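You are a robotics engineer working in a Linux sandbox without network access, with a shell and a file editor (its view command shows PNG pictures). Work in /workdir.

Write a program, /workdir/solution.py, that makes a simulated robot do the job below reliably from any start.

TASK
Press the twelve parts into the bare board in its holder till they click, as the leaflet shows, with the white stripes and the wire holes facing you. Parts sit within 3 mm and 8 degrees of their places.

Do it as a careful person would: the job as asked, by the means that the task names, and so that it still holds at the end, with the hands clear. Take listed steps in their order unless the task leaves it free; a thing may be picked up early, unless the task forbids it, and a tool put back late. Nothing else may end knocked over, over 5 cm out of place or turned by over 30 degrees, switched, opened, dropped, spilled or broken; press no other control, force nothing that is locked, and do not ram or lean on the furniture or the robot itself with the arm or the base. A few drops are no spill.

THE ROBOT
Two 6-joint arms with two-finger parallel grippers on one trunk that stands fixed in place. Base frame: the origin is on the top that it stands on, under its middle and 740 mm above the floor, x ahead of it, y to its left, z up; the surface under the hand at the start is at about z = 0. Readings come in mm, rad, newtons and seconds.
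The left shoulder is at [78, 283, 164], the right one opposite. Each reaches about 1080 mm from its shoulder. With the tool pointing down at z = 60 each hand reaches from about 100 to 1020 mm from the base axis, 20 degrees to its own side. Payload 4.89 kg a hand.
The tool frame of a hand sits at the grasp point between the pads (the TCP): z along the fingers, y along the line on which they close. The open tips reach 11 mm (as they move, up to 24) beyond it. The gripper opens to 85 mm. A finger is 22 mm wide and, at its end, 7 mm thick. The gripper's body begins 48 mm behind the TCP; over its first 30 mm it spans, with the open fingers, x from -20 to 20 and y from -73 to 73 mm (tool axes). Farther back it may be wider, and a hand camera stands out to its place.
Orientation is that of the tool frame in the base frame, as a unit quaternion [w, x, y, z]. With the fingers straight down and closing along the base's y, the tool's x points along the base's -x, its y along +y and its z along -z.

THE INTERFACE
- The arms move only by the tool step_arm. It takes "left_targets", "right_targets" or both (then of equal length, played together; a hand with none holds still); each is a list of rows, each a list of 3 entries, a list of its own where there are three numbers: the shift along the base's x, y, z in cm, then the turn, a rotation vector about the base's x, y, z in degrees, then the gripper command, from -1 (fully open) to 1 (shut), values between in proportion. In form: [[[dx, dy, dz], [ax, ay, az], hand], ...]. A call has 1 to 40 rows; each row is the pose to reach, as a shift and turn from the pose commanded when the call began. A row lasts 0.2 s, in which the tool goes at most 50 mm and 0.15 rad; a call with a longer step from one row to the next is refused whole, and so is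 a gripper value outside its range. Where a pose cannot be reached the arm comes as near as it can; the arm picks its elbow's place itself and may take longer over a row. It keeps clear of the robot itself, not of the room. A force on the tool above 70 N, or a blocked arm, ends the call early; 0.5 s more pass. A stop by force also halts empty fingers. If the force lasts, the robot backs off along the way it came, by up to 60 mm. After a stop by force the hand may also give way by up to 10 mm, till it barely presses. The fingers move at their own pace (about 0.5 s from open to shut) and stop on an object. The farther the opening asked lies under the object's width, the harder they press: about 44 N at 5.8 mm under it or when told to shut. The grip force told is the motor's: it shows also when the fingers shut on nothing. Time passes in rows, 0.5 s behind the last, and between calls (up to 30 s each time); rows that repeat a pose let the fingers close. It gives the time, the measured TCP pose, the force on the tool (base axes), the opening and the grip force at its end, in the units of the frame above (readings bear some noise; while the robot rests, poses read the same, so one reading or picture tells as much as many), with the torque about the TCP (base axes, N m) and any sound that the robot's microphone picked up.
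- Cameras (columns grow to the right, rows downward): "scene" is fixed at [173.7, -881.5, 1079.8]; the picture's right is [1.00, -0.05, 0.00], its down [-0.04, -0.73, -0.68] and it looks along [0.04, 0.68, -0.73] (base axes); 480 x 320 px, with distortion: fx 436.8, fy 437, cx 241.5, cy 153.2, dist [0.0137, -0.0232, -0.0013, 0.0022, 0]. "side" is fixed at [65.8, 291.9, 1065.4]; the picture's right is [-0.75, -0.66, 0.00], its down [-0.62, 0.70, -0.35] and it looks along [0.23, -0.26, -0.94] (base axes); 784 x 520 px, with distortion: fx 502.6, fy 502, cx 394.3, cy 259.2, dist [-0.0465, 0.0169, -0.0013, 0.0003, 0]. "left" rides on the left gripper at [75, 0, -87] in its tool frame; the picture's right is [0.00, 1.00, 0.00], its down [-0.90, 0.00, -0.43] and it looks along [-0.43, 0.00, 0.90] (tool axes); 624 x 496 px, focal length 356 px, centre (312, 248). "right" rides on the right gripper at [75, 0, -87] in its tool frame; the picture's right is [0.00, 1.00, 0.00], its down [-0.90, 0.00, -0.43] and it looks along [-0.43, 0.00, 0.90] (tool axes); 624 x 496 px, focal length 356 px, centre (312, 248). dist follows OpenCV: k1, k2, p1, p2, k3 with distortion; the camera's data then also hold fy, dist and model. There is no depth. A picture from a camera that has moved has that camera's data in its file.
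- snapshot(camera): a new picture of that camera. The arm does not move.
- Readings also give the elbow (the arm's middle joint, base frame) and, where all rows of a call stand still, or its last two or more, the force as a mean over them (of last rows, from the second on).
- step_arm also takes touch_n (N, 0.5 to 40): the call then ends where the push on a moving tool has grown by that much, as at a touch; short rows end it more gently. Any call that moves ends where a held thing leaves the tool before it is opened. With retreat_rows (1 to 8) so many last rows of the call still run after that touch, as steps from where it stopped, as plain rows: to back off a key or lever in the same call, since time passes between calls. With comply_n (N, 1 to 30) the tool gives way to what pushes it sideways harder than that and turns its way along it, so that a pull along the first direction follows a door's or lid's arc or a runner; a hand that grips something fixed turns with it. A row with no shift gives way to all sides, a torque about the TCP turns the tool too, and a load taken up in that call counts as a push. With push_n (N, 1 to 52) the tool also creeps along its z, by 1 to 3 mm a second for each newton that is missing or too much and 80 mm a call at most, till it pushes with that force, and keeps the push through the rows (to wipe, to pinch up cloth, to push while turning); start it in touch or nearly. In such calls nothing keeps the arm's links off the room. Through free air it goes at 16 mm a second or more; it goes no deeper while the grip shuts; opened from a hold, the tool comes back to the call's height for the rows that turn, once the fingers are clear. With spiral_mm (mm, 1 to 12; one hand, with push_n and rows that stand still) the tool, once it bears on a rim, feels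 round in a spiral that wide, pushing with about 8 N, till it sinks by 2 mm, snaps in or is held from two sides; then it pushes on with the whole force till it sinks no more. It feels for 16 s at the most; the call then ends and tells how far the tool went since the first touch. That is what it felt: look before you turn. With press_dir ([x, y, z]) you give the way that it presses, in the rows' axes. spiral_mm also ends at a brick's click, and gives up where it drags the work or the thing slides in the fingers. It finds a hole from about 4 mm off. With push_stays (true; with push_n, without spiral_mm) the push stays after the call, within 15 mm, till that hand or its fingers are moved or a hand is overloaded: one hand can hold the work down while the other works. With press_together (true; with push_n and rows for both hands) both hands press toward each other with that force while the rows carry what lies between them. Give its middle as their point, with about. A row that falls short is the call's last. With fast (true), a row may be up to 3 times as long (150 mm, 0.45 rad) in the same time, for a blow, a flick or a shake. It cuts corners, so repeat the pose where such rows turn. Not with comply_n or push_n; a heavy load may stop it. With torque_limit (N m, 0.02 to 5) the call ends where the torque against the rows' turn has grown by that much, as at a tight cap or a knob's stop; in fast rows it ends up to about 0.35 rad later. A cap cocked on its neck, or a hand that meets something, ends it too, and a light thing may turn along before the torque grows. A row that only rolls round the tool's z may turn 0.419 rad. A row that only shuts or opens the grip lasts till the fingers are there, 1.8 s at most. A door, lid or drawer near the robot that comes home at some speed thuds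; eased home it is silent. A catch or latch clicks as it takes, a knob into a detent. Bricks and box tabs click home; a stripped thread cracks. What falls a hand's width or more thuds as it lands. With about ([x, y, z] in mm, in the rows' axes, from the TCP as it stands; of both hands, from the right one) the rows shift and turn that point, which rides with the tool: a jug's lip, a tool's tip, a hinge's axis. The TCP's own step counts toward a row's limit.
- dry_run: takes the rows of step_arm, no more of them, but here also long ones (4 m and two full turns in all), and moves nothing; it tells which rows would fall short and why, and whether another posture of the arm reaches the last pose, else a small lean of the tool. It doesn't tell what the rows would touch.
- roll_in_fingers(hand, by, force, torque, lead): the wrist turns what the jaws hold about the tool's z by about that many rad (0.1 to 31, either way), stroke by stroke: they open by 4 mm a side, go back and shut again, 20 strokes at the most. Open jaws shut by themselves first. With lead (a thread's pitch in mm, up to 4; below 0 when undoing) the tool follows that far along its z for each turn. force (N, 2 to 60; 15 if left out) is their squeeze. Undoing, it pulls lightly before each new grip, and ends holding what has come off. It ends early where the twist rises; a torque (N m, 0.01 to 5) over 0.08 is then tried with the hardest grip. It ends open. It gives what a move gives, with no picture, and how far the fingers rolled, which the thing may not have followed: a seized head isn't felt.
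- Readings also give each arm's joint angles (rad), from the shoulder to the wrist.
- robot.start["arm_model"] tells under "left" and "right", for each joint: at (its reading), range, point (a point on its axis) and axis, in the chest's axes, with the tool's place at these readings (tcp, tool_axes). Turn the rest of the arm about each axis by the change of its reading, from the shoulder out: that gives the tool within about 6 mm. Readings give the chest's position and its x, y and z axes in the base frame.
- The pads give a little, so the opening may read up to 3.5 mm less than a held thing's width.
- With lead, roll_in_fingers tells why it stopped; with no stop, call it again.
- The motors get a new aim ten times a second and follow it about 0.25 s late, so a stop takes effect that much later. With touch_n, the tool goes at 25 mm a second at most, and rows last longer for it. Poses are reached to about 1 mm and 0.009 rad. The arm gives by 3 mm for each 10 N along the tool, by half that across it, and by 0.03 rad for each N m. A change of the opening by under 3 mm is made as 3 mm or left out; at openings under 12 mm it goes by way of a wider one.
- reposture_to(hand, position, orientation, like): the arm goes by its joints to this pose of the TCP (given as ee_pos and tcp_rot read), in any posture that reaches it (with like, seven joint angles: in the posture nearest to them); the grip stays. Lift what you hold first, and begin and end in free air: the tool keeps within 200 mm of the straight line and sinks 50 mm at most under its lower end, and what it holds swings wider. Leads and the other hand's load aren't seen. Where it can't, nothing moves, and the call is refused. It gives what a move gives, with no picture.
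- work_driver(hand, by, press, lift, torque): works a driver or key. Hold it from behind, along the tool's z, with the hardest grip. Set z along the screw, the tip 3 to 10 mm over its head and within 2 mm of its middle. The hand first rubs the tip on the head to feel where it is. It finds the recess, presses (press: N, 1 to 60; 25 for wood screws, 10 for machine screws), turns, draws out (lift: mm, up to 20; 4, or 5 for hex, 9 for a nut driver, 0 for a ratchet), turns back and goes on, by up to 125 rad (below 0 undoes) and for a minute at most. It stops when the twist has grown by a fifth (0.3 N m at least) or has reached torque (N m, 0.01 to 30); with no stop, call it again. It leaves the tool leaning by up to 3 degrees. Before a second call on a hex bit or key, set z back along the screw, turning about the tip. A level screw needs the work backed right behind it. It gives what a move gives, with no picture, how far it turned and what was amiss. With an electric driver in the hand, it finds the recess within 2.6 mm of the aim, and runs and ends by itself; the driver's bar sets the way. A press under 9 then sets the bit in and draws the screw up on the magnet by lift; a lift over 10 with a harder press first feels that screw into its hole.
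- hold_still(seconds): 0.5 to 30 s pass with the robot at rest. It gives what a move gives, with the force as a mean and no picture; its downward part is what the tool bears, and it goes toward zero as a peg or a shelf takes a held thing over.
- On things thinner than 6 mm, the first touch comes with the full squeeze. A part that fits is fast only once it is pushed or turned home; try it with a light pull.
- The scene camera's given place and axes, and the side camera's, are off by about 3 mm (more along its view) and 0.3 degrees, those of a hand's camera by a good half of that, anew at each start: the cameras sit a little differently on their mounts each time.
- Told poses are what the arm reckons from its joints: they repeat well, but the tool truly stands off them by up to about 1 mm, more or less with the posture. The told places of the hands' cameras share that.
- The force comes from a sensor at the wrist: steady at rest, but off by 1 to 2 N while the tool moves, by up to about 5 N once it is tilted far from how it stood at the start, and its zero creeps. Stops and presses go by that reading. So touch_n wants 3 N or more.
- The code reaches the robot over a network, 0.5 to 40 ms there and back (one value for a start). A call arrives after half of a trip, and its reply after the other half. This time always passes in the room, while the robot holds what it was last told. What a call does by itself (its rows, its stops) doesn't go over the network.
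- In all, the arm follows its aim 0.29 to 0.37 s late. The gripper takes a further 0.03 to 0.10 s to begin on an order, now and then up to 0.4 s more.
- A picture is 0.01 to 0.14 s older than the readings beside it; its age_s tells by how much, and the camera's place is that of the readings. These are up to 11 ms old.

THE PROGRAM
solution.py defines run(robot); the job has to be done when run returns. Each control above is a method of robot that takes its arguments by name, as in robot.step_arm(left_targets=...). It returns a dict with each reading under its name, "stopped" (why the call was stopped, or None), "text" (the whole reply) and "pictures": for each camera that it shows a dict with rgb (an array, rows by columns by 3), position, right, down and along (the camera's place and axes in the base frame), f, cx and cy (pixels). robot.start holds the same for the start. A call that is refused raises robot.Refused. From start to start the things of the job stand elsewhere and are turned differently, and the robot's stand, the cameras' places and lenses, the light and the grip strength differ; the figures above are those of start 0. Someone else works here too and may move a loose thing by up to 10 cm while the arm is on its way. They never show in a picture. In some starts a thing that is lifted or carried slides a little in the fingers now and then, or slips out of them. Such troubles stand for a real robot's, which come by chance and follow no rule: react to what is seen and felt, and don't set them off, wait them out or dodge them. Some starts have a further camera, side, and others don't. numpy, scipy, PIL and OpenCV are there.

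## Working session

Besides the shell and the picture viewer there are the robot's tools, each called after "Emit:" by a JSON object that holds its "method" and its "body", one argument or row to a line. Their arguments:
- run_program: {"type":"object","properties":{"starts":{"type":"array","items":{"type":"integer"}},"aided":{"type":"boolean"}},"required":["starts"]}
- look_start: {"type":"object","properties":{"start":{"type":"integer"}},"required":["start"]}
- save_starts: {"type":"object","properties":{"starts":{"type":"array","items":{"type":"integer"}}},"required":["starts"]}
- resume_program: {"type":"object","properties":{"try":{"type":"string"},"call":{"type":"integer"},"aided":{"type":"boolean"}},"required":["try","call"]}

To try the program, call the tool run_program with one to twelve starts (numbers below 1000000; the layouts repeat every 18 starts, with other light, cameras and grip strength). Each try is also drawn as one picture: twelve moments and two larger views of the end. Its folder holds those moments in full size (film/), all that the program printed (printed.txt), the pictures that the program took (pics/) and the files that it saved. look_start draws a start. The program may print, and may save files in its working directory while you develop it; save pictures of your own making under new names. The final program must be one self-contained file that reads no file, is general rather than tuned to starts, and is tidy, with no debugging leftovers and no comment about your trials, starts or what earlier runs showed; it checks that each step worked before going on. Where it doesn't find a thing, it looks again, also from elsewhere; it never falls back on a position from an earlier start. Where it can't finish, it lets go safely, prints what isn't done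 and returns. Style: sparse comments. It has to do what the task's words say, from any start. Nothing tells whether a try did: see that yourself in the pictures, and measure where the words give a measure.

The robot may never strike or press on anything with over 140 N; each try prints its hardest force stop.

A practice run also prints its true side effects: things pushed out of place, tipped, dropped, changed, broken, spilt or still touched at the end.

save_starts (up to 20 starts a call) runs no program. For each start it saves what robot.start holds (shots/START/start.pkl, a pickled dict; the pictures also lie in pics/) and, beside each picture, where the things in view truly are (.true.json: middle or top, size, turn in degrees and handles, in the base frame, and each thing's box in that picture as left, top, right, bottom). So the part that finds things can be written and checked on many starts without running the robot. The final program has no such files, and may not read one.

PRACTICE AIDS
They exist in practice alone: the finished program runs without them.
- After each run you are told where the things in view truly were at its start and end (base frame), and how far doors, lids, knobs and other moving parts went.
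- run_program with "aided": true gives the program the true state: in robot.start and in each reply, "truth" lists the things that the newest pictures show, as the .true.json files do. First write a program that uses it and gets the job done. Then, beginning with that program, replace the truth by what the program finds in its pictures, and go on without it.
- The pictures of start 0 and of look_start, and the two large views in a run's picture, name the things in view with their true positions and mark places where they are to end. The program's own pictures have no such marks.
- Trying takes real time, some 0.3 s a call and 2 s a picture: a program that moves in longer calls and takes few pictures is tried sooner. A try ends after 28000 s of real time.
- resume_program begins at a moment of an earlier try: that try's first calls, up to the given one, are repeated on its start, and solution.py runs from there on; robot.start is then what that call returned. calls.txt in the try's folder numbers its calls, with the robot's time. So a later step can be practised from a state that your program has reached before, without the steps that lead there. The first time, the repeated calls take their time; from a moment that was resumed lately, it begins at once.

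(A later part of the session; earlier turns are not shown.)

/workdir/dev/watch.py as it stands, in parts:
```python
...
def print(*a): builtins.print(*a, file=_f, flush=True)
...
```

```bash
cd /workdir; cat src/c_view.py
```

```text
# ---------------------------------------------------------------- pictures


class View:
    """A picture from a hand's camera."""

    def __init__(self, picture, arm, holding):
        self.rgb, self.focal, self.arm = picture['rgb'], picture['f'], arm
        self.centre = np.array([picture['cx'], picture['cy']])
        axes = Rotation.from_matrix(np.array([picture['right'], picture['down'], picture['along']]).T)
        self.told = pose(picture['position'], axes)
        self.tool, self.opening, self.holding, self.spread = arm.pose, arm.opening, holding, {}

    @property
    def camera(self):
        return self.told @ self.arm.mount

    def project(self, X, camera=None):
        c = apply(inv(self.camera if camera is None else camera), X)
        return c[..., :2] / np.maximum(c[..., 2:], 1e-3) * self.focal + self.centre

    def plan(self, T, half_x, half_y, step):
        """The picture as it would lie in the plane of T, and that plane's coordinates."""
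        U, V = np.meshgrid(span(half_x, step), span(half_y, step))
        q = self.project(apply(T, np.stack([U, V, 0 * U], -1))).astype(np.float32)
        return cv2.remap(self.rgb, q[..., 0], q[..., 1], cv2.INTER_CUBIC).astype(np.float32), U, V

    @cached_property
    def clear(self):
        """Where the picture shows something other than the gripper."""
        clear = np.zeros(self.rgb.shape[:2], np.float32)
        clear[2:-2, 2:-2] = 1
        y, z = self.opening / 2, tip(self.opening)
        pad = block(11.5, (y, y + 8), (z - 38, z + 0.5))
        link = np.vstack([block(13, (y + 2, y + 22), (z - 46, z - 36)), block(19, (y / 2 + 12, y / 4 + 62), (-76, -68))])
        for solid in (pad, link, pad * [1, -1, 1], link * [1, -1, 1], block(28, 45, (-75, -62))):
            cv2.fillConvexPoly(clear, cv2.convexHull(np.int32(self.project(apply(self.tool, solid)))), 0)
        return np.maximum(clear, cv2.erode(clear * 0 + self.holding, None, borderValue=0))

    @cached_property
    def levels(self):
        return np.log(cv2.GaussianBlur(self.rgb / self.arm.white + 0.1, (0, 0), 0.8) / 1.1)

    @cached_property
    def paints(self):
        """How well each pixel matches each paint; the maps lie one below the other."""
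        r, g, b = self.levels.transpose(2, 0, 1)
        marks = (r + g + b) / 3, np.hypot(r - g, b - g), np.degrees(np.arctan2(b - g, r - g))
        maps = []
        for limits in PAINTS.values():
            off = [np.maximum(low - mark, mark - high) / margin
                   for mark, low, high, margin in zip(marks, limits[::2], limits[1::2], (0.4, 0.18, 15))]
            maps.append(np.uint8(255 * np.clip(1 - np.max(off, 0), 0, 1) * self.clear))
        return np.vstack(maps)

    def edges(self, blur):
        """The direction of the edges as a doubled angle, spread over `blur` pixels."""
        if blur not in self.spread:
            if blur:
                field = cv2.GaussianBlur(self.edges(0)[..., :2], (0, 0), blur) * np.float32(np.hypot(1, blur / 1.1))
                field /= np.maximum(np.hypot(field[..., :1], field[..., 1:]), 1)
            else:
                dx, dy = (cv2.Scharr(self.levels, -1, k, 1 - k, scale=1 / 32) for k in (1, 0))
                xx, yy, xy = (dx * dx).mean(2), (dy * dy).mean(2), (dx * dy).mean(2)
                field = np.dstack([yy - xx, -2 * xy]) / (cv2.dilate(xx + yy, np.ones((5, 5))) + 0.03 ** 2)[..., None]
            self.spread[blur] = np.dstack([field * self.clear[..., None], self.clear])
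        return self.spread[blur]

    def rate(self, sight, poses, tolerance):
        """For each pose of a shape: agreement of edges and of paint, and how much of each is in view."""
        lens = np.c_[np.eye(3, 2) * self.focal, np.r_[self.centre, 1], np.zeros(3)] @ inv(self.camera)
        u, v, depth = (np.float32(lens @ poses).reshape(-1, 4) @ sight.points).reshape(len(poses), 3, -1).transpose(1, 0, 2)
        depth = np.maximum(depth, 20)
        u, v, n, height = u / depth, v / depth, len(sight.length), len(self.rgb)
        du, dv = u[:, n:2 * n] - u[:, :n], v[:, n:2 * n] - v[:, :n]
        blur = tolerance * self.focal / np.median(depth[:, 0])
        field = cv2.remap(self.edges(0 if blur < 1 else 2 ** round(np.log2(min(blur, 8)))), u[:, :n], v[:, :n], cv2.INTER_LINEAR)
        edge = (field[..., 0] * (du * du - dv * dv) + field[..., 1] * 2 * du * dv) / (du * du + dv * dv + 1e-6)
        u, v = u[:, 2 * n:], np.clip(v[:, 2 * n:], 0, height - 1)
        paint = cv2.remap(self.paints, u, v + sight.paint * height, cv2.INTER_LINEAR)
        return np.array([edge @ sight.length, paint @ sight.area / 255, field[..., 2] @ sight.length,
                         cv2.remap(self.clear, u, v, cv2.INTER_LINEAR) @ sight.area])


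# ---------------------------------------------------------------- finding things


def likeness(sums):
    return np.array([0.7, 0.3]) @ (sums[:2] / np.maximum(sums[2:], 0.3 + 0.7 * sums[2:]))


def scan(shape, views, poses, tolerance):
    """How well the views agree with each of many poses."""
    sums = np.zeros((4, len(poses)))
    middles = apply(poses, shape.middle[None])[:, 0]
    for view in views:
        near = np.flatnonzero((abs(view.project(middles) / view.centre - 1) < 1.1 + shape.radius / 200).all(1))
        eye = np.einsum('pij,pi->pj', poses[near, :3, :3], view.camera[:3, 3] - middles[near])
        cells = np.round(unit(eye) * 4).astype(int)
        code = cells @ [1, 10, 100]
        for first in np.unique(code, return_index=True)[1]:
            same = near[code == code[first]]
            for i in np.array_split(same, len(same) // 2000 + 1):
                sums[:, i] += view.rate(shape.rough_sight(tuple(cells[first])), poses[i], tolerance)
    return likeness(sums)


def judge(shape, views, poses, tolerance=0.0):
    """Like scan, but exact, for poses near the first."""
    return likeness(sum(view.rate(shape.sight(apply(inv(poses[0]), view.camera[:3, 3])), poses, tolerance) for view in views))


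def refine(shape, views, start, doubt, rounds=10):
    """The best pose near `start` and its score. The rows of `doubt` are likely errors, as twists of the shape."""
    random = np.random.default_rng(0)
    mean, spread = np.zeros(len(doubt)), np.eye(len(doubt))
    reach = doubt * np.repeat([1, 0.6 * shape.radius], 3)

    def moved(steps):
        return start @ pose(shape.middle) @ twist(steps @ doubt) @ pose(-shape.middle)

    for _ in range(rounds):
        steps = mean + np.vstack([0 * mean, random.normal(size=(50 * len(mean), len(mean))) @ spread])
        score = judge(shape, views, moved(steps), 0.6 * norm(spread @ reach) / np.sqrt(len(mean))) - 0.003 * (steps ** 2).sum(1)
        best = steps[np.argsort(-score)[:6 * len(mean)]]
        spread = np.linalg.cholesky(0.75 * np.cov(best.T) + 0.2 * spread.T @ spread).T
        mean = best.mean(0)
    return judge(shape, views, moved(mean[None]))[0], moved(mean)


def level(shift, degrees):
    """The doubt about a thing that stands upright."""
    return np.diag([shift, shift, 0, 0, 0, np.radians(degrees)])[[0, 1, 5]]


def loose(shift, degrees):
    return np.diag(np.repeat([shift, np.radians(degrees)], 3))


def search(shape, views, poses, doubt, tries):
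    """The best matches round the given poses, as (score, pose), best first."""
    step = norm(doubt[0])
    score, found = scan(shape, views, poses, 0.8 * step), []
    while len(found) < tries and score.max() > -1:
        T = poses[score.argmax()]
        found.append(refine(shape, views, T, doubt))
        off = apply(poses, shape.middle[None])[:, 0] - apply(T, shape.middle)
        score[(norm(off, axis=1) < 4 * step) & ((poses[:, :3, :3] * T[:3, :3]).sum((1, 2)) > 2.5)] = -1
    return sorted(found, key=lambda match: -match[0])


def contrasts(pairs, views, poses):
    """For each pose and pair of points: how much lighter the first one looks, and how well both are seen."""
    X, normals = apply(poses, pairs[:, :3]), pairs[:, 3:] @ poses[:, :3, :3].transpose(0, 2, 1)
    contrast, weight = [], []
    for view in views:
        u, v = np.float32(view.project(X)).transpose(2, 0, 1)
        ray = view.camera[:3, 3] - X
        seen = np.maximum((unit(ray) * normals).sum(2) - 0.15, 0) * cv2.remap(view.clear, u, v, cv2.INTER_LINEAR)
        contrast.append(np.subtract(*np.split(cv2.remap(view.levels, u, v, cv2.INTER_CUBIC).mean(2), 2, 1)))
        weight.append(np.minimum(*np.split(seen * 250 / norm(ray, axis=2), 2, 1)))
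    return np.hstack(contrast), np.hstack(weight) * 2 / len(pairs)


def facing(kind, views, T):
    """T turned to where the views show the stripe or the wire holes, and how plainly they do."""
    turns = np.arange(0, 360, 6 if kind.rounded else 180)
    poses = T @ np.array([turn('z', a) for a in turns])
    contrast, weight = contrasts(kind.front, views, poses)
    vote = (weight * (np.clip(contrast / 0.35, -0.5, 1) - 0.45)).sum(1)
    best = vote.argmax()
    return poses[best], vote[best] - vote[abs((turns - turns[best] + 180) % 360 - 180) > 45].max()


def settle(kind, views, start, doubt):
    """Like refine; a round part is then turned by the edges of its stripe and the cross on its top."""
    score, T = refine(kind, views, start, doubt)
    if kind.rounded:
        turns = span(18, 1)
        poses = T @ np.array([turn('z', a) for a in turns])
        contrast, weight = contrasts(kind.lines, views, poses)
        T = poses[(np.tanh(contrast / 0.3) @ weight.mean(0) - 0.0002 * turns ** 2).argmax()]
    return score, T


def headings(*degrees):
    return np.array([turn('z', a) for a in np.arange(*degrees)])


def spread_over(places, turns):
    """Each of the poses `turns`, shifted to each of the places."""
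    return shifted(np.repeat([turns], len(places), 0), places[:, None]).reshape(-1, 4, 4)


def find_trays(views):
    places, trays = lattice(np.arange(60, 520, 9), span(720, 9), [0]), []
    for _ in range(2):
        score, T = search(TRAY, views, spread_over(places, headings(0, 180, 6)), level(7, 3), 3)[0]
        if score > 0.45:
            trays.append(T)
            places = places[norm(places - T[:3, 3], axis=1) > 150]
    return trays


def find_leaflet(views, board):
    places = apply(board, lattice(span(330, 9), np.arange(190, 400, 9), [-BOARD_Z]))
    score, T = search(LEAFLET, views, spread_over(places, turn('z', heading(board)) @ headings(-32, 33, 4)), level(8, 2), 4)[0]
    return T if score > 0.33 else None


def find_any_way_up(kind, views, middle):
    """The score and the pose of a part whose middle is known roughly."""
    turns = pose(np.zeros((2500, 3)), Rotation.random(2500, random_state=0)) @ pose(-kind.middle)
    poses = spread_over(middle + lattice(span(8, 4), span(8, 4), span(10, 5)), turns)
    best = search(kind, views, poses, loose(2.5, 8), 10)[0][1]
    flips = [best @ pose(kind.middle) @ turn(axis, a) @ pose(-kind.middle) for axis in 'xyz' for a in (0, 90, 180, 270)]
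    best = max((refine(kind, views, T, loose(1.5, 3)) for T in flips), key=lambda match: match[0])[1]
    if kind.front is not None:
        best = facing(kind, views, best)[0]
    return settle(kind, views, best, loose(0.8, 2))


# ---------------------------------------------------------------- the board


def ring_score(view, T, half_x, half_y, step):
    """How much each place in the plane of T looks like a plated hole."""
    image, U, V = view.plan(T, half_x + 2.8, half_y + 2.8, step)
    r = np.hypot(*np.meshgrid(span(2.8, step), span(2.8, step)))
    ring = cv2.GaussianBlur(np.select([r < 1.3, r < 2.2], [0, 1], 0.3).astype(np.float32), (0, 0), 0.34 / step)
    n = len(ring) // 2
    return cv2.matchTemplate(image @ np.float32([0.5, 0.2, 0.3]), ring, cv2.TM_CCOEFF_NORMED), U[n:-n, n:-n], V[n:-n, n:-n]


def find_holes(view, board, reach):
    holes, pixels = [], []
    for hole in HOLES:
        T = board @ pose(hole)
        m, U, V = ring_score(view, T, reach, reach, 0.2)
        j, i = np.unravel_index(m.argmax(), m.shape)
        if m[j, i] > 0.8 and 0 < i < m.shape[1] - 1 and 0 < j < m.shape[0] - 1:
            du = 0.1 * (m[j, i - 1] - m[j, i + 1]) / (m[j, i - 1] - 2 * m[j, i] + m[j, i + 1])
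            dv = 0.1 * (m[j - 1, i] - m[j + 1, i]) / (m[j - 1, i] - 2 * m[j, i] + m[j + 1, i])
            holes.append(hole)
            pixels.append(view.project(apply(T, [U[j, i] + du, V[j, i] + dv, 0])))
    return np.reshape(holes, (-1, 3)), np.reshape(pixels, (-1, 2))


def green_patch(views):
    """The middle of the largest green area at the board's height."""
    green = 0
    for view in views:
        image, U, V = view.plan(flat(300, 0, BOARD_Z), 300, 600, 2.0)
        r, g, b = image.transpose(2, 0, 1)
        green = green | ((g > 1.25 * r + 5) & (g > 1.15 * b + 5)).astype(np.uint8)
    green = cv2.morphologyEx(green, cv2.MORPH_CLOSE, np.ones((5, 5)))
    cover = cv2.blur(green.astype(np.float32), (75, 115), borderType=cv2.BORDER_CONSTANT)
    best = cover > cover.max() - 0.02
    return np.array([300 + U[best].mean(), V[best].mean(), BOARD_Z]) if cover.max() > 0.25 else None


def match_board(view, near):
    """The board's pose from the pattern of its holes, or None."""
    m, U, V = ring_score(view, pose(near), 170, 200, 0.4)
    peak = (m > 0.75) & (m >= cv2.dilate(m, np.ones((9, 9))))
    rings = np.c_[U[peak], V[peak]] + near[:2]
    best, board = 11, None
    for yaw in range(0, 360 if len(rings) else 0):
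        votes = (rings[:, None] - apply(turn('z', yaw), HOLES)[:, :2]).reshape(-1, 2)
        count = cKDTree(votes).query_ball_point(votes, 2.5, return_length=True)
        if count.max() > best:
            best = count.max()
            board = flat(*votes[norm(votes - votes[count.argmax()], axis=1) < 2.5].mean(0), BOARD_Z, yaw)
    return board


def calibrate(views, boards):
    """The board's pose and the error of the camera's mount, from views of one hand turned different ways."""
    seen = [find_holes(view, board, 2.5) for view, board in zip(views, boards)]
    scale = np.array([1, 1, 1, 1 / 300, 1 / 300, 1 / 300])

    def misfit(x):
        board = boards[0] @ flat(x[0], x[1], 0, x[2] / 2)
        terms = [x[3:6] / 2, x[6:9] / 1.5, x[9:] / 0.15]
        for view, (holes, pixels), own in zip(views, seen, x[9:].reshape(-1, 6)):
            terms.append((view.project(apply(board, holes), view.told @ twist((x[3:9] + own) * scale)) - pixels).ravel() / 0.15)
        return np.concatenate(terms)

    x = least_squares(misfit, np.zeros(9 + 6 * len(views)), loss='soft_l1').x
    return boards[0] @ flat(x[0], x[1], 0, x[2] / 2), twist(x[3:9] * scale)
```

```bash
cd /workdir; cat src/d_arm.py src/e_bench.py
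```

```text
# ---------------------------------------------------------------- the arms

DOWN = turn('y', 180)
CAMERA = np.array([75.0, 0.0, -87.0])
CAMERA_LEAN = 25.4
UPPER_ARM, FOREARM, OFFSET, WRIST, TOOL, SHOULDER_Z = 425.0, 392.0, 134.0, 100.0, 242.0, 164.0
# The hand and the camera pole as the robot's own collision check treats them.
HULL = np.array([[0, 0, -5, 20], [0, 0, -90, 50], [78, 0, -101, 17], [0, 51, -31, 21], [0, -51, -31, 21]], float)
POLE = np.array([[41 - 0.28 * z, 0, z, 24] for z in range(40, 900, 30)])


def tip(opening):
    """How far the finger tips reach beyond the TCP."""
    return np.sqrt(57.15 ** 2 - (opening / 2 - 4.9) ** 2) - 32.3


def gripper_balls(opening):
    """The gripper as balls (x, y, z, radius) in the tool frame."""
    y, z = opening / 2, tip(opening)
    finger = np.vstack([
        np.c_[lattice([-7, 0, 7], [y + 3.5], z - np.array([3.5, 9, 15, 22, 30])), np.full(15, 4.2)],
        np.c_[lattice([-4, 4], [y + 9.5], z - np.array([10.5, 17, 24, 32])), np.full(8, 4.7)],
        [[0, y + 7, z - 45, 14], [0, y + 25, z - 53, 12], [0, y / 2 + 43, z / 2 - 58, 13],
         [0, y / 4 + 52, -82, 14], [0, y / 2 + 10, -52, 20]]])
    body = [[0, 0, -68, 24], [0, 0, -100, 39], [0, 0, -135, 42], [80, 12, -97, 21], [80, -12, -97, 21], [55, 0, -118, 20]]
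    return np.vstack([finger, finger * [1, -1, 1, 1], body])


def aiming(point, distance, yaw, pitch, high):
    """The tool pose whose camera sees a point toward `yaw`, `pitch` degrees off the vertical, `high` above the middle."""
    lean = CAMERA_LEAN - high
    R = (turn('z', yaw) @ turn('y', lean - pitch) @ DOWN)[:3, :3]
    along = R @ [-np.sin(np.radians(lean)), 0, np.cos(np.radians(lean))]
    return pose(point - distance * along - R @ CAMERA, R)


def ball_gap(A, B):
    a, b = A[..., :3], np.swapaxes(B[..., :3], -1, -2)
    d = np.sqrt(abs(np.einsum('...ij,...ij->...i', a, a)[..., None] + (b * b).sum(-2, keepdims=True) - 2 * a @ b))
    return (d - A[..., 3:] - B[..., None, :, 3]).min((-1, -2))


class Arm:
    """One arm with its gripper and camera. The left one is reckoned as the right one's mirror image."""

    def __init__(self, robot, side):
        self.robot, self.side = robot, side
        self.mirror = np.diag([1.0, -1.0 if side == 'left' else 1.0, 1.0, 1.0])
        self.base = np.array([*robot.start['arm_model'][side]['point'][0][:2], 0.0])
        self.rest = pose(self.base + [330, 0, 340]) @ DOWN
        self.mount, self.board = np.eye(4), None
        self.asked, self.clicked, self.pixels = 85.0, False, []
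        self.read(robot.start)

    def read(self, reply):
        w, x, y, z = reply[self.side + '_tcp_rot']
        self.pose = pose(reply[self.side + '_ee_pos'], Rotation.from_quat([x, y, z, w]))
        self.opening = reply[self.side + '_opening']

    def posture(self, T):
        """Swing of the base, the wrist's reach, the TCP's height and the three wrist angles."""
        T = self.mirror @ shifted(T, -self.base) @ self.mirror
        W = T[..., :3, 3] - TOOL * T[..., :3, 2]
        reach = np.sqrt(np.maximum(W[..., 0] ** 2 + W[..., 1] ** 2 - OFFSET ** 2, 1.0))
        swing = np.arctan2(W[..., 1], W[..., 0]) - np.arctan2(OFFSET, reach)
        wrist = Rotation.from_rotvec(-swing[..., None] * UP) * Rotation.from_matrix((T @ DOWN)[..., :3, :3])
        return np.concatenate([np.stack([swing, reach, T[..., 2, 3]], -1), wrist.as_euler('YXZ')], -1)

    def poses(self, S):
        swing = Rotation.from_rotvec(S[:, :1] * UP)
        T = np.tile(np.eye(4), (len(S), 1, 1))
        T[:, :3, :3] = (swing * Rotation.from_euler('YXZ', S[:, 3:])).as_matrix() @ DOWN[:3, :3]
        T[:, :3, 3] = swing.apply(np.c_[S[:, 1], np.full(len(S), OFFSET), S[:, 2]]) + TOOL * T[:, :3, 2]
        T[:, 2, 3] = S[:, 2]
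        return shifted(self.mirror @ T @ self.mirror, self.base)

    def links(self, T):
        """For poses T: the room left in the joints (mm, roughly), and balls for the inner and outer links."""
        S = self.posture(T)
        ahead = np.c_[np.cos(S[:, 0]), np.sin(S[:, 0]) * self.mirror[1, 1], 0 * S[:, 0]]
        inward = np.c_[-np.sin(S[:, 0]), np.cos(S[:, 0]) * self.mirror[1, 1], 0 * S[:, 0]]
        tool = T[:, :3, 2]
        W = T[:, :3, 3] - TOOL * tool
        axis = ahead * np.cos(S[:, 3:4]) - UP * np.sin(S[:, 3:4])
        C = W - WRIST * axis - OFFSET * inward
        shoulder = self.base + SHOULDER_Z * UP + 0 * C
        u, v = ((C - shoulder) * ahead).sum(1), C[:, 2] - SHOULDER_Z
        d = np.hypot(u, v)
        lift = np.arctan2(u, v) - np.arccos(np.clip((UPPER_ARM ** 2 + d ** 2 - FOREARM ** 2) / (2 * UPPER_ARM * d), -1, 1))
        elbow = shoulder + UPPER_ARM * (ahead * np.sin(lift)[:, None] + UP * np.cos(lift)[:, None])
        room = np.min([d - 163, 800 - d, (S[:, 1] - 110), (3.0 - abs(S[:, 5])) * 200, (1.2 - abs(S[:, 4])) * 200,
                       (1.5 - abs(S[:, 3])) * 200, (2.2 - abs(S[:, 0])) * 200, (lift + 1.1) * 200], 0)

        def rod(a, b, radius, n):
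            return [np.c_[a + (b - a) * t, np.full(len(T), radius)] for t in np.linspace(0, 1, n)]

        inner = (rod(shoulder - 140 * UP, shoulder + 10 * UP, 97, 4) + rod(shoulder + 70 * inward, shoulder + 145 * inward, 87, 3)
                 + rod(shoulder + 137 * inward, elbow + 137 * inward, 72, 10))
        middle = rod(elbow, elbow + 140 * inward, 62, 3) + rod(elbow, C, 44, 9)
        outer = (rod(C - 10 * inward, C + OFFSET * inward, 43, 4) + rod(C + OFFSET * inward - 12 * axis, W, 43, 3)[:2]
                 + rod(W - 12 * tool, W + 130 * tool, 40, 5))
        return room, np.stack(inner, 1), np.stack(middle, 1), np.stack(outer, 1)

    def rows(self, path, opening):
        grip = float(np.clip(1 - opening / 42.5, -1, 1))
        rows, last = [], np.zeros(3)
        for T in path:
            v = Rotation.from_matrix(T[:3, :3] @ self.pose[:3, :3].T).as_rotvec(degrees=True)
            last = min(v, v - 360 * unit(v), key=lambda way: norm(way - last))
            rows.append([((T[:3, 3] - self.pose[:3, 3]) / 10).tolist(), last.tolist(), grip])
        return rows

    def sweep(self, A, B, reach=None, step=35.0):
        """Poses from A to B that swing round the arm's base, if so asked with the wrist at `reach` from it."""
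        S = self.posture(np.array([A, A, B, B]))
        S[1:3, 1] = reach or S[1:3, 1]

        def at(t):
            return self.poses(np.stack([np.interp(t, range(4), joint) for joint in S.T], 1))

        t = np.linspace(0, 3, 151)
        fine = at(t)
        R = Rotation.from_matrix(fine[:, :3, :3])
        way = np.maximum(norm(np.diff(fine[:, :3, 3], axis=0), axis=1), 260 * (R[1:] * R[:-1].inv()).magnitude())
        way = np.r_[0, np.cumsum(way + 1e-9)]
        return list(at(np.interp(np.linspace(0, way[-1], int(way[-1] / step) + 2)[1:], way, t)))

    def can_follow(self, path, opening):
        try:
            return 'fall short' not in self.robot.dry_run(**{self.side + '_targets': self.rows(path, opening)})['text']
        except self.robot.Refused:
            return False

    def step(self, rows, **options):
        reply = self.robot.step_arm(**{self.side + '_targets': rows}, **options)
        self.read(reply)
        self.clicked |= 'snap' in reply['text']
        return reply

    def follow(self, path, opening=None, check=False, **options):
        """Move along a path and settle. Raises Trouble where the move is cut short."""
        self.asked = self.asked if opening is None else opening
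        path = list(path) + [path[-1]] * 2
        for part in np.array_split(np.array(path), -(-len(path) // 30)):
            if check and not self.can_follow(part, self.asked):
                raise Trouble(f'the {self.side} arm cannot go that way')
            reply = self.step(self.rows(part, self.asked), **options)
            if reply['stopped']:
                raise Trouble(f"the {self.side} hand {reply['stopped']}")
        if norm(self.pose[:3, 3] - path[-1][:3, 3]) > 4 or angle(self.pose, path[-1]) > 2.5:
            raise Trouble(f'the {self.side} hand did not reach its pose')

    def feel(self, goal, force, step):
        """Move straight toward a pose until something pushes back; tells whether something did."""
        stopped = self.step(self.rows(line(self.pose, goal, step) + [goal] * 2, self.asked), touch_n=force)['stopped']
        if stopped and 'left the tool' in stopped:
            raise Trouble(f'the {self.side} hand {stopped}')
        return bool(stopped)

    def push_down(self, force, rows, **options):
        return self.step(self.rows([self.pose] * rows, 0), push_n=force, press_dir=[0, 0, -1], **options)['stopped'] or ''

    def grip(self, opening):
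        self.asked = opening
        self.step(self.rows([self.pose] * 3, opening))

    def look(self, holding=False):
        view = View(self.robot.snapshot(camera=self.side)['pictures'][self.side], self, holding)
        if len(self.pixels) < 3:
            self.pixels.append(view.rgb[:300:4, ::4].reshape(-1, 3))
            pixels = np.float32(np.vstack(self.pixels))
            order = np.argsort(pixels.sum(1))
            self.white = np.median(pixels[order[len(order) * 45 // 100:len(order) * 75 // 100]], 0)
        return view


def line(A, B, step=20.0):
    v = Rotation.from_matrix(B[:3, :3] @ A[:3, :3].T).as_rotvec()
    d = B[:3, 3] - A[:3, 3]
    n = int(max(norm(d) / step, norm(v) / 0.1)) + 1
    return [pose(A[:3, 3] + d * t, Rotation.from_rotvec(v * t).as_matrix() @ A[:3, :3]) for t in np.arange(1, n + 1) / n]



# ---------------------------------------------------------------- planning

SLACK = 11.0
HOVER = 17.0
AWKWARD = 45.0
BACK = pose((0, 0, -36))
Box = namedtuple('Box', 'pose half corner', defaults=[0.0])
Plan = namedtuple('Plan', 'cost arm grasp width goal')


def box_gap(balls, boxes, top=0.0):
    """The least distance of each set of balls from the boxes and the bench top, where that is under 60."""
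    X, radius = balls[..., :3].reshape(-1, 3), balls[..., 3].ravel()
    gap = X[:, 2] - radius - top
    for T, half, corner in boxes:
        near = np.flatnonzero(X[:, 2] - radius < T[2, 3] + abs(T[2, :3]) @ half + 60)
        near = near[abs(X[near, 1] - T[1, 3]) - radius[near] < abs(T[1, :3]) @ half + 60]
        q = T[:3, :3].T @ (X[near] - T[:3, 3]).T
        x, y, z = abs(q[0]) - half[0] + corner, abs(q[1]) - half[1] + corner, abs(q[2]) - half[2]
        side = np.sqrt(np.maximum(x, 0) ** 2 + np.maximum(y, 0) ** 2) + np.minimum(np.maximum(x, y), 0) - corner
        d = np.sqrt(np.maximum(side, 0) ** 2 + np.maximum(z, 0) ** 2) + np.minimum(np.maximum(side, z), 0)
        gap[near] = np.minimum(gap[near], d - radius[near])
    return gap.reshape(balls.shape[:-1]).min(-1)


def placed(T, balls):
    X = apply(T, balls[:, :3])
    return np.concatenate([X, np.broadcast_to(balls[:, 3:], X.shape[:-1] + (1,))], -1)


@cache
def grasps(kind):
    """Tool poses in the part's frame, the widths that they grip, and how poorly they hold."""
    across, back = lattice(span(10, 1), np.arange(0.5, 37)).T
    found = []
    for yaw in range(0, 360, 15 if kind.rounded else 90):
        width, half, low, high = kind.grips[yaw % 180 == 0]
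        heights = np.unique(np.maximum([high - 8, high - 14, high - 22], (low + high) / 2 - 2))
        for lean, height, reach in lattice(np.arange(-150, 151, 10), heights, [-2, 2, 6, 10]):
            T = pose((0, 0, height)) @ turn('y', lean) @ DOWN
            u, _, z = apply(T, np.c_[across, 0 * across, reach - back]).T
            on = (abs(u) <= half) & (z >= low) & (z <= high)
            hold = min(on.sum() / min(2 * half + 1, 14), 20)
            if hold >= 8:
                found.append((turn('z', yaw) @ T @ pose((0, 0, reach - tip(width))), width,
                              (20 - hold) ** 2 / 20 + abs(u[on].mean()) * 0.7))
    return tuple(np.array(column) for column in zip(*found))


@cache
def rests(kind):
    """The poses of a part on a flat top: on its pins, on its head and on its sides."""
    turns = [np.eye(4), turn('x', 180), *(turn('x', 90) @ headings(0, 360, 30 if kind.rounded else 90))]
    turns = np.array(turns) @ pose(-kind.middle)
    return shifted(turns, -apply(turns, kind.corners)[:, :, 2:].min(1) * UP)


class Part:
    """A part is loose, held (by `arm`, whose pose in the part's frame is `grasp`), seated or lost."""

    def __init__(self, name, T):
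        self.name, self.kind, self.pose, self.state = name, KINDS[name], T, 'loose'
        self.arm = self.grasp = self.width = None

    @property
    def middle(self):
        return apply(self.pose, self.kind.middle)

    def is_held(self):
        return self.state == 'held' and abs(self.arm.opening - self.width) < 3.5

    def box(self):
        half = (self.kind.size + [0, 0, PIN]) / 2
        return Box(self.pose @ pose((0, 0, half[2] - PIN)), half, half[0] * self.kind.rounded)

    def balls(self):
        half = self.kind.size / 2 - 4
        return np.c_[lattice([-half[0], half[0]], [-half[1], half[1]], [0, half[2] + 2, 2 * half[2] + 4]), np.full(12, 4.5)]


class Bench:
    """What stands where, and how the arms get round it."""

    def __init__(self, arms):
        self.arms, self.parts, self.trays, self.rails = arms, [], [], []
        self.board = self.leaflet = None

    def boxes(self, but=None):
        room = flat(210, -180, BOARD_Z, -90) if self.board is None else self.board
        boxes = [Box(pose((-10, 0, 40)), (95, 45, 42)), Box(turn('y', -15) @ pose((0, 0, 600)), (30, 25, 600)),
                 Box(room @ pose((0, 505, 500)), (1500, 100, 600)), Box(room @ pose((-870, 0, 500)), (100, 1500, 600))]
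        if self.leaflet is None:
            boxes.append(Box(pose((600, 0, 135)), (170, 700, 135)))
        else:
            boxes.append(Box(self.leaflet @ pose((0, -96, 0)) @ turn('x', -27) @ pose((0, 45, 148)), (220, 55, 155)))
        if self.board is not None:
            boxes += [Box(self.board @ pose((0, 0, -15)), (136, 96, 15)), Box(self.board @ pose((0, 0, -27)), (152, 98, 3))]
            boxes += [Box(self.board @ pose((x, 0, 0)), (10, 45, 4)) for x in (-119, 119)]
        boxes += [Box(T, (105, 75, RAIL_Z)) for T in self.trays]
        return boxes + self.part_boxes(but)

    def part_boxes(self, but=None):
        return [part.box() for part in self.parts if part is not but and part.state in ('loose', 'seated')]

    def surface(self, places):
        """These places at the height of the bench or of the board's holder."""
        on_board = (abs(apply(inv(self.board), places)[:, :2]) < (136, 96)).all(1)
        return np.c_[places[:, :2], np.where(on_board, BOARD_Z, 1.0)]

    def unoccupied(self, places):
        return places[box_gap(np.c_[places, np.zeros(len(places))][:, None], self.part_boxes(), -100) > 2]

    def note_rails(self, part):
        """Remember where a part with one row of pins stands on a tray's rails."""
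        if len(part.kind.pins) == 2 and tilt(part.pose) < 0.1 and abs(part.pose[2, 3] - RAIL_Z) < 0.1:
            self.rails = [T for T in self.rails if norm(T[:3, 3] - part.pose[:3, 3]) > 15] + [part.pose]

    def arm_room(self, arm, T, parked=False):
        """How far the arm keeps from its joints' limits, itself, the other arm and the things around."""
        room, inner, middle, outer = arm.links(T)
        moving = np.concatenate([outer, placed(T, HULL)], 1)
        other = self.arms[arm is self.arms[0]]
        at = (other.rest if parked else other.pose)[None]
        fixed, *free = other.links(at)[1:]
        there = np.concatenate([POLE[None], fixed, np.concatenate([*free, placed(at, HULL)], 1) + [0, 0, 0, 25]], 1)
        return np.min([room, ball_gap(inner, moving) - 3, ball_gap(np.concatenate([middle, moving], 1), there) - 6,
                       box_gap(np.concatenate([middle, outer], 1), self.boxes()) - 22], 0)

    def hand_room(self, T, widths, boxes):
        """How far the fingers, shut and open, keep from things at poses T and on the way up from there."""
        room = np.zeros(len(T))
        for width in np.unique(widths):
            at = T[widths == width]
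            balls = placed(at, gripper_balls(width + SLACK))
            room[widths == width] = np.min([box_gap(placed(at, gripper_balls(width)[:15] * [1, s, 1, 1]), boxes) for s in (1, -1)] +
                                           [box_gap(balls + [0, 0, up, 0], boxes) for up in (0, 12, 30)], 0)
        return room

    def plans(self, part, start, goals, limit=6):
        """The best ways to take a part from `start` to one of the poses `goals`."""
        G, widths, weak = grasps(part.kind)
        boxes = self.boxes(but=part)
        keep = (start @ G)[:, 2, 2] < -0.45
        keep &= np.any([(goal @ G)[:, 2, 2] < -0.45 for goal in goals], 0)
        if not keep.any():
            return []
        G, widths, weak = G[keep], widths[keep], weak[keep]

        def strain(T):
            room = self.hand_room(T, widths, boxes)
            lean, roll = 180 - tilt(T), abs(T[:, 2, 1])
            cost = (lean / 16) ** 2 + 2.5 * np.maximum(4 - room, 0) ** 2 + 30 * roll
            cost[(room < 0.8) | (lean > 63) | (roll > 0.45)] = np.inf
            costs = np.full((2, len(T)), np.inf)
            ok = np.isfinite(cost)
            for k, arm in enumerate(self.arms if ok.any() else []):
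                room = np.min([self.arm_room(arm, S, True) for S in (T[ok], T[ok] @ BACK, shifted(T[ok], 60 * UP))], 0)
                far = np.maximum(arm.posture(T[ok])[:, 1] - 550, 0)
                costs[k, ok] = np.where(room < -10, np.inf, cost[ok] + (np.maximum(30 - room, 0) / 14) ** 2 + (far / 90) ** 2)
            return costs

        taking = strain(start @ G) + weak
        found = []
        for goal in goals if np.isfinite(taking).any() else []:
            cost = taking + strain(goal @ G)
            for k, arm in enumerate(self.arms):
                way = abs(arm.posture(goal @ G) - arm.posture(start @ G))
                cost[k] += np.maximum(way[:, 3:].max(1), 2 * way[:, 0])
                for _ in range(limit):
                    i = cost[k].argmin()
                    if np.isfinite(cost[k, i]):
                        found.append(Plan(cost[k, i], arm, G[i], widths[i], goal))
                        cost[k, abs(G[:, :3, :3] - G[i, :3, :3]).max((1, 2)) < 0.01] = np.inf
        return sorted(found, key=lambda plan: plan.cost)

    def free_spots(self, part):
        """A few bare places on the bench, at a handy distance from the arms and near the part."""
        spots = lattice(np.arange(180, 520, 40), self.board[1, 3] + span(600, 40), [10], [18])
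        spots = spots[box_gap(spots[:, None], self.boxes(but=part), -100) > 55, :3] * [1, 1, 0]
        cost = np.min([abs(norm(spots - arm.base, axis=1) - 400) for arm in self.arms], 0) + norm(spots - part.middle, axis=1) / 4
        found = []
        while len(found) < 3 and np.isfinite(cost).any():
            found.append(spots[cost.argmin()])
            cost[norm(spots - found[-1], axis=1) < 150] = np.inf
        return np.reshape(found, (-1, 3))

    def detours(self, part, goals, limit):
        """Ways to put a part down where it can be gripped better, upright if possible."""
        spots = self.free_spots(part)
        if len(part.kind.pins) == 2:
            stands = [T @ half for T in self.rails for half in headings(0, 360, 180)
                      if box_gap(placed(T, part.balls()), self.part_boxes(but=part)) > 2]
        else:
            stands = spread_over(spots, headings(0, 180, 45) @ rests(part.kind)[0])
        onward = {}
        for T in stands:
            if not np.allclose(T, part.pose, atol=0.2):
                onward[T.tobytes()] = (T, min([plan.cost for plan in self.plans(part, T, goals)] + [np.inf]))
        stands = [T for T, cost in onward.values() if cost < limit - 10]
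        yield from sorted(self.plans(part, part.pose, stands), key=lambda plan: plan.cost + onward[plan.goal.tobytes()][1])
        sides = rests(part.kind)[2:]
        sides = sides[np.argsort(-sides[:, 2, :3] @ part.pose[2, :3])[:3 if abs(part.pose[2, 2]) < 0.7 else 4]]
        for spot in spots:
            beds = spread_over(spot[None], (headings(0, 360, 45)[:, None] @ sides).reshape(-1, 4, 4))
            tried = {}
            for plan in self.plans(part, part.pose, beds, 2):
                if plan.goal.tobytes() not in tried:
                    tried[plan.goal.tobytes()] = any(after.cost < 60 for after in self.plans(part, plan.goal, [*goals, *stands], 1))
                if tried[plan.goal.tobytes()]:
                    yield plan

    def route(self, arm, start, goal, opening, load=None):
        """A free path up from `start`, across, and down to `goal`; `load` is a part in the hand."""
        balls = gripper_balls(opening)
        if load is not None:
            balls = np.vstack([balls, placed(inv(load.grasp), load.balls())])
        boxes = self.boxes(but=load)
        ends = np.array([start, goal])
        lowest = placed(ends, balls)[..., 2] - balls[:, 3]
        free = min(10, box_gap(placed(ends, balls), boxes).min() - 0.5)
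        room = self.arm_room(arm, ends)
        tight = min(0, room[0], max(room[1], -10)) - 5
        for floor in (45, 65, 92, 130, 200, 290):
            a, b = (shifted(T, UP * max(floor - z.min(), 0)) for T, z in zip(ends, lowest))
            upright = np.array(line(start, a, 8) + line(b, goal, 8))
            if box_gap(placed(upright, balls), boxes).min() < free or self.arm_room(arm, upright).min() < tight:
                continue
            for reach in (None, 340, 270):
                across = np.array([a, *arm.sweep(a, b, reach, 12)])
                if box_gap(placed(across, balls), boxes).min() > 11 and self.arm_room(arm, across).min() > tight:
                    return line(start, a) + [a] + arm.sweep(a, b, reach) + [b] + line(b, goal)
        return None
```

```bash
cd /workdir; cat dev/watch.py dev/aid.py dev/load.py dev/vt.py; sed -n 128,145p runs/011_start22/calls.txt | cut -c1-300; ls runs/011_start22
```

```text
import builtins
_f = open('dev.txt', 'w')
def print(*a): builtins.print(*a, file=_f, flush=True)
class Spy:
    def __init__(s, robot):
        s.robot = robot; s.start = robot.start; s.Refused = robot.Refused; s.log = []; s.tag = ''; s.truth = robot.start.get('truth'); s.n = 0; s.time = 0
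    def __getattr__(s, name):
        def call(**kw):
            r = getattr(s.robot, name)(**kw); s.n += 1; s.time = r.get('time_s', s.time)
            if name == 'snapshot':
                s.truth = r.get('truth'); h = kw['camera']; p = dict(r['pictures'][h]); p['png'] = cv2.imencode('.png', p.pop('rgb'))[1]
                s.log.append(dict(tag=s.tag, hand=h, pic=p, read=s.last, truth=s.truth, n=s.n))
            elif name == 'dry_run':
                if 'fall short' in r['text']: print('   dry', r['text'][:130])
            else:
                s.last = {k: v for k, v in r.items() if k not in ('pictures', 'text', 'truth')}
                ex = [l for l in r['text'].split('\n') if not l.startswith(('left_', 'right_', 'chest', 'time_s', 'head pan', 'hardest press', 'stops so far')) and 'joints allow' not in l and 'sank and bears' not in l and 'since the first' not in l and l != 'heard: snap']
                if ex: print('   !!', s.n, round(s.time), ex)
            return r
        return call


import zlib, traceback
DROP = 0.0
def brief(T): return '[%.0f %.0f %.0f] yaw %.0f tilt %.0f' % (*T[:3, 3], heading(T), tilt(T))
_settle, _search, _any = settle, search, find_any_way_up
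LAST = {}
def settle(kind, views, start, doubt):
    s, T = _settle(kind, views, start, doubt); LAST.update(score=s, d=T[:3, 3] - start[:3, 3], a=angle(T, start)); return s, T
def search(shape, views, poses, doubt, tries):
    r = _search(shape, views, poses, doubt, tries)
    if tries == 6: print('     tile', ['%.2f %s' % (s, apply(T, shape.middle).round()) for s, T in r[:3]])
    return r
def find_any_way_up(kind, views, middle):
    s, T = _any(kind, views, middle); print('     close %.2f' % s, brief(T), 'views', len(views)); return s, T
Plain = Job
class Job(Plain):
    def __init__(s, robot):
        super().__init__(robot); s.spy = robot; robot.job = s; s.rng = np.random.default_rng(zlib.crc32(robot.start['pictures']['left']['rgb'].tobytes())); s.drops = 0
    def truth(s, part, T=None):
        c = apply(part.pose if T is None else T, part.kind.middle)
        for l in s.spy.log[::-1][:30]:
            t = [t for t in l['truth'] or [] if t['name'] == part.name and norm(t['centre'] - c) < 40]
            if t:
                t = min(t, key=lambda t: norm(t['centre'] - c)); P = part.pose if T is None else T
                return t['centre'] - c, (t['yaw'] - heading(P) + 180) % 360 - 180, t['tilt'] - tilt(P)
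        return np.full(3, 99.), 0, 0
    def err(s, part, T=None):
        d, a, t = s.truth(part, T)
        if part.kind.front is None: a = (a + 90) % 180 - 90
        return 'err %s yaw %.1f tilt %.1f' % (d.round(1), a, t)
    def last(s): return 's %.2f d %s a %.1f' % (LAST['score'], LAST['d'].round(1), LAST['a'])
    def tagged(s, tag, f, *a, **extra):
        old, s.spy.tag, n = s.spy.tag, tag, len(s.spy.log)
        try: return f(*a)
        finally:
            s.spy.tag = old
            for l in s.spy.log[n:]:
                if l['tag'] == tag: l.update(extra)
    def overview(s): return s.tagged('over', super().overview)
    def measure_board(s, arm, near):
        s.tagged('board', super().measure_board, arm, near); print('board', arm.side, arm.board[:2, 3], '%.2f' % heading(arm.board))
    def find_furniture(s, views):
        super().find_furniture(views); print('trays', [brief(T) for T in s.bench.trays], 'leaflet', None if s.bench.leaflet is None else brief(s.bench.leaflet))
    def take_stock(s):
        s.tagged('tray', super().take_stock); print('stock', len(s.bench.parts), dict(s.missing()), 'call', s.spy.n, 't', round(s.spy.time))
        for p in s.bench.parts:
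            d, a, t = s.truth(p)
            if p.state == 'loose' and (tilt(p.pose) > .1 or norm(d) > 3.3 or abs(a if p.kind.front is not None else (a + 90) % 180 - 90) > 3): print('   STOCK', p.name, brief(p.pose), s.err(p))
    def hunt(s, name, hints):
        print('   hunt', name, np.round(hints).tolist()); return s.tagged('hunt', super().hunt, name, hints, name=name)
    def choose(s, name, goals):
        t0 = time.process_time(); part, plan = super().choose(name, goals)
        print('==', name, plan.arm.side, 'w %.0f lean %.0f>%.0f cost %.1f' % (plan.width, 180 - tilt(part.pose @ plan.grasp), 180 - tilt(plan.goal @ plan.grasp), plan.cost),
              '' if any(plan.goal is g for g in goals) else 'DETOUR ' + brief(plan.goal), 'call', s.spy.n, 't', round(s.spy.time), 'cpu %.0f' % (time.process_time() - t0))
        return part, plan
    def take(s, part):
        try: s.tagged('pre', super().take, part, name=part.name, guess=part.pose)
        finally: print('   pre', s.last(), s.err(part), 'open', part.arm.opening)
    def measure_grasp(s, part, widely):
        s.tagged('hover', super().measure_grasp, part, widely, name=part.name, guess=part.arm.pose @ inv(part.grasp))
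        print('   hover', s.last(), s.err(part, part.arm.pose @ inv(part.grasp)))
    def press(s, part, goal):
        n = s.spy.n; super().press(part, goal); print('   press', 'SNAP' if part.arm.clicked else 'NOSNAP', s.spy.n - n, ((part.arm.pose @ inv(part.grasp))[:3, 3] - goal[:3, 3]).round(1))
    def sits(s, part):
        r = s.tagged('after', super().sits, part, name=part.name, guess=part.pose); print('   seat', r, s.last(), s.err(part)); return r
    def carry(s, part, goal):
        arm = part.arm
        if s.rng.random() < DROP and s.drops < 4 and tilt(part.pose) < .1:
            s.drops += 1; path = s.bench.route(arm, arm.pose, shifted(goal @ part.grasp, HOVER * UP), part.width, part)
            arm.follow(path[:max(2, int(len(path) * s.rng.uniform(.1, 1)))]); print('   INJECT drop at', arm.pose[:3, 3]); arm.grip(part.width + 12); arm.grip(0); raise Trouble('dropped')
        super().carry(part, goal)
_run = run
def run(robot):
    spy = Spy(robot)
    try: _run(spy); print('END', spy.time, 'cpu', time.process_time())
    except Exception: print(traceback.format_exc()); raise
    finally: pickle.dump(dict(log=spy.log, cal={a.side: (a.board, a.mount) for a in spy.job.arms}), open('log.pkl', 'wb'))
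import pickle, time, json
np.set_printoptions(precision=2, suppress=True, linewidth=170)
def true_pose(t):
    return flat(*t['centre'][:2], RAIL_Z if abs(t['foot_top_z'][0] - 6.5) < 1.1 else t['foot_top_z'][0] + PIN, t['yaw'])
def fill(bench, truth):
    bench.parts = [Part(t['name'], true_pose(t)) for t in truth if t['name'] in KINDS]
    bench.trays = [flat(*t['centre'][:2], 0, t['yaw']) for t in truth if 'tray' in t['name']]
    bench.leaflet = [flat(*t['centre'][:2], 0, t['yaw']) for t in truth if 'leaflet' in t['name']][0]
def all_truth(s):
    import glob
    out = []
    for f in sorted(glob.glob(f'/workdir/shots/{s}/pics/*.true.json')):
        for t in json.load(open(f))['things']:
            if not any(u['name'] == t['name'] and u['centre'] == t['centre'] for u in out): out.append(t)
    return out
TRAYS = {0:((231,337,7),(320,-293,-9)),1:((189,224,18),(257,-375,-11)),2:((289,309,-24),(249,-324,-13)),3:((303,353,17),(269,-291,25)),4:((309,353,-14),(279,-319,22)),5:((335,320,15),(228,-302,-16)),6:((260,417,-2),(149,-216,-1)),7:((327,413,5),(220,-207,30)),8:((303,324,25),(325,-279,12)),9:((218,246,6),(322,-406,-4)),10:((354,455,-9),(178,-201,10)),11:((221,152,4),(246,-516,17)),12:((242,331,23),(204,-277,-2)),13:((324,416,5),(192,-201,-29)),14:((358,461,1),(274,-186,-23)),15:((261,357,-5),(327,-316,-4)),16:((254,407,13),(206,-250,8)),17:((298,416,14),(165,-193,-16))}
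BOARDS = [(310,20),(310,-80),(260,-30),(310,20),(310,20),(310,20),(260,70),(310,120),(310,20),(310,-80),(310,120),(310,-180),(310,20),(310,120),(310,120),(310,20),(210,70),(310,120)]
GRID = [{'black': (-68, 38, 0), 'blue': (0, 38, 0), 'yellow': (68, 38, 90), 'orange': (-68, -38, 0), 'brown': (0, -38, 90), 'copper': (68, -38, 0)},
        {'heat': (-68, 38, 0), 'brown': (0, 38, 0), 'black': (68, 38, -90), 'red': (-68, -38, 90), 'grey': (0, -38, 0), 'blue': (68, -38, 0)}]
FULL = {n.split()[0]: n for n in KINDS}
def layout(bench, s):
    bench.trays = [flat(x, y, 0, a - 90) for x, y, a in TRAYS[s]]
    bench.parts = [Part(FULL[k], T @ flat(g[0], g[1], RAIL_Z, g[2])) for T, G in zip(bench.trays, GRID) for k, g in G.items()]
    bench.board = flat(*BOARDS[s], BOARD_Z, -90)
    bench.leaflet = [flat(*t['centre'][:2], 0, t['yaw']) for t in all_truth(s) if 'leaflet' in t['name']][0]
def park_pose(arm): return pose((400, 1.15 * arm.base[1], 330)) @ DOWN
import glob
for _f in sorted(glob.glob('/workdir/src/*.py')): exec(compile(open(_f).read(), _f, 'exec'))
exec(open('/workdir/dev/aid.py').read())
def save(n,im): cv2.imwrite('/workdir/tmp/'+n+'.png',im[...,::-1] if im.ndim==3 else im)
def grid(ims,n):
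    ims=list(ims)
    while len(ims)%n: ims.append(ims[0]*0)
    return np.vstack([np.hstack(ims[i:i+n]) for i in range(0,len(ims),n)])
class FakeArm:
    def __init__(s, side, read, mount):
        w, x, y, z = read[side + '_tcp_rot']; s.side = side
        s.pose = pose(read[side + '_ee_pos'], Rotation.from_quat([x, y, z, w])); s.opening = read[side + '_opening']; s.mount = mount
def load_run(d, cal=True):
    D = pickle.load(open(f'/workdir/runs/{d}/log.pkl', 'rb')); out = []
    for l in D['log']:
        if 'left_tcp_rot' not in l['read']:
            q = l['pic']; C = pose(q['position'], Rotation.from_matrix(np.array([q['right'], q['down'], q['along']]).T))
            a = np.radians(25.4); T = C @ inv(pose(CAMERA, np.array([[0, 1, 0], [-np.cos(a), 0, -np.sin(a)], [-np.sin(a), 0, np.cos(a)]]).T))
            w = [float(t.split(' w ')[1].split()[0]) for t in open(f'/workdir/runs/{d}/printed.txt') if t.startswith('==') and int(t.split('call ')[1].split()[0]) < l['n']]
            l['read'] = {l['hand'] + '_ee_pos': T[:3, 3], l['hand'] + '_tcp_rot': np.roll(Rotation.from_matrix(T[:3, :3]).as_quat(), 1),
                         l['hand'] + '_opening': w[-1] + {'pre': 11, 'after': 10, 'hover': 0, 'lost': 0}[l['tag']] if l['tag'] in ('pre', 'after', 'hover', 'lost') else 85}
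        p = dict(l['pic']); p['rgb'] = cv2.imdecode(p['png'], 1)
        v = View(p, FakeArm(l['hand'], l['read'], D['cal'][l['hand']][1] if cal else np.eye(4)), False); v.l = l; v.tag = l['tag']; v.board = D['cal'][l['hand']][0]; v.run = d; out.append(v)
    for h in ('left', 'right'):
        P = np.vstack([v.rgb[:300:4, ::4].reshape(-1, 3) for v in out if v.arm.side == h][:3]).astype(np.float32)
        L = P.sum(1); lo, hi = np.percentile(L, [45, 75]); w = np.median(P[(L >= lo) & (L <= hi)], 0)
        for v in out:
            if v.arm.side == h: v.arm.white = w; v.holding = v.tag == 'hover'
    return out
exec(open('/workdir/dev/load.py').read())
RUNS=['007_start0','008_start11','008_start16','008_start24']+['010_start%d'%s for s in (8,19,20,22,23,25,27,28)]
def tpose(t):
    k=KINDS[t['name']]; z=t['foot_top_z'][0]+PIN
    return flat(*t['centre'][:2], RAIL_Z if abs(z-RAIL_Z)<1.1 else BOARD_Z if abs(z-BOARD_Z)<0.6 else z, t['yaw'])
def parts_in(v): return [(t['name'],tpose(t)) for t in v.l['truth'] if t['name'] in KINDS and t['tilt']<4]
def crop(v,c,r=32,n=300,draw=(),gamma=.7):
    q=v.project(c); d=norm(c-v.camera[:3,3]); h=r*v.focal/d
    M=np.array([[n/2/h,0,n/2-q[0]*n/2/h],[0,n/2/h,n/2-q[1]*n/2/h]])
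    im=cv2.warpAffine(v.rgb,M,(n,n),flags=cv2.INTER_CUBIC); im=(255*(im/255.)**gamma).astype(np.uint8)
    for k,T,col in draw:
        s=k.sight(apply(inv(T),v.camera[:3,3])); p=v.project(apply(T,s.points[:3,:len(s.length)].T))@M[:,:2].T+M[:,2]
        for a in p: cv2.circle(im,(int(round(a[0])),int(round(a[1]))),0,col,-1)
    return im
128 245.0 s step_arm
129 246.9 s step_arm
130 246.9 s snapshot
131 247.5 s dry_run
132 252.2 s step_arm
133 252.3 s dry_run
134 252.3 s dry_run
135 256.4 s step_arm
136 256.4 s snapshot
137 259.2 s step_arm
138 260.7 s step_arm
139 262.4 s step_arm
140 262.4 s dry_run
141 266.1 s step_arm
142 268.4 s step_arm
143 271.6 s step_arm
144 271.7 s dry_run
145 276.6 s step_arm
calls.txt
dev.txt
film
film.png
log.pkl
pics
printed.txt
solution.py
```

```bash
cd /workdir; cat runs/011_start22/dev.txt | cut -c1-200 | head -14; cat > solution.py <<'EOF'
def run(robot):
    s = robot.start
    print({k: v for k, v in s.items() if k.startswith('right') })
    r = robot.snapshot(camera='right')
    print([t for t in r.get('truth', []) if 'heat' in t['name']])
EOF
```

```text
trays ['[309 355 0] yaw 76 tilt 0', '[279 -319 0] yaw 112 tilt 0'] leaflet [561 71 0] yaw -97 tilt 0
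board right [310.09  19.62] -89.99
board left [310.72  20.86] -89.99
stock 12 {} call 76 t 138
== black capacitor left w 27 lean 0>0 cost 1.9  call 77 t 138 cpu 3
   pre s 0.58 d [-0.5 -0.3  0. ] a 0.4 err [-0.5 -1.5 -0.4] yaw 0.1 tilt -0.0 open 26.8
   hover s 0.56 d [0.3 0.2 0.1] a 0.1 err [-0.8 -1.2 -0.4] yaw 0.1 tilt -0.5
   press SNAP 4 [-0.3  0.5 -0.2]
   seat True s 0.44 d [ 0.1 -0.1  0. ] a 3.3 err [-0.6 -0.9 -0.4] yaw -0.0 tilt 0.0
== black capacitor right w 27 lean 0>0 cost 2.2  call 97 t 179 cpu 1
   pre s 0.60 d [-0.4  0.4  0. ] a 0.3 err [ 0.4  0.3 -0.4] yaw 0.0 tilt 0.0 open 26.8
   hover s 0.36 d [-0.1 -0.2 -0.8] a 18.1 err [-0.3 -3.8 -6. ] yaw -7.2 tilt -0.4
   !! 108 200 ["stopped in row 3 (right hand): the force on the tool changed by as much as was asked; the commanded pose now lies on the row's line, as far along as the tool got"]
   press SNAP 4 [1.9 3.7 5.5]
```

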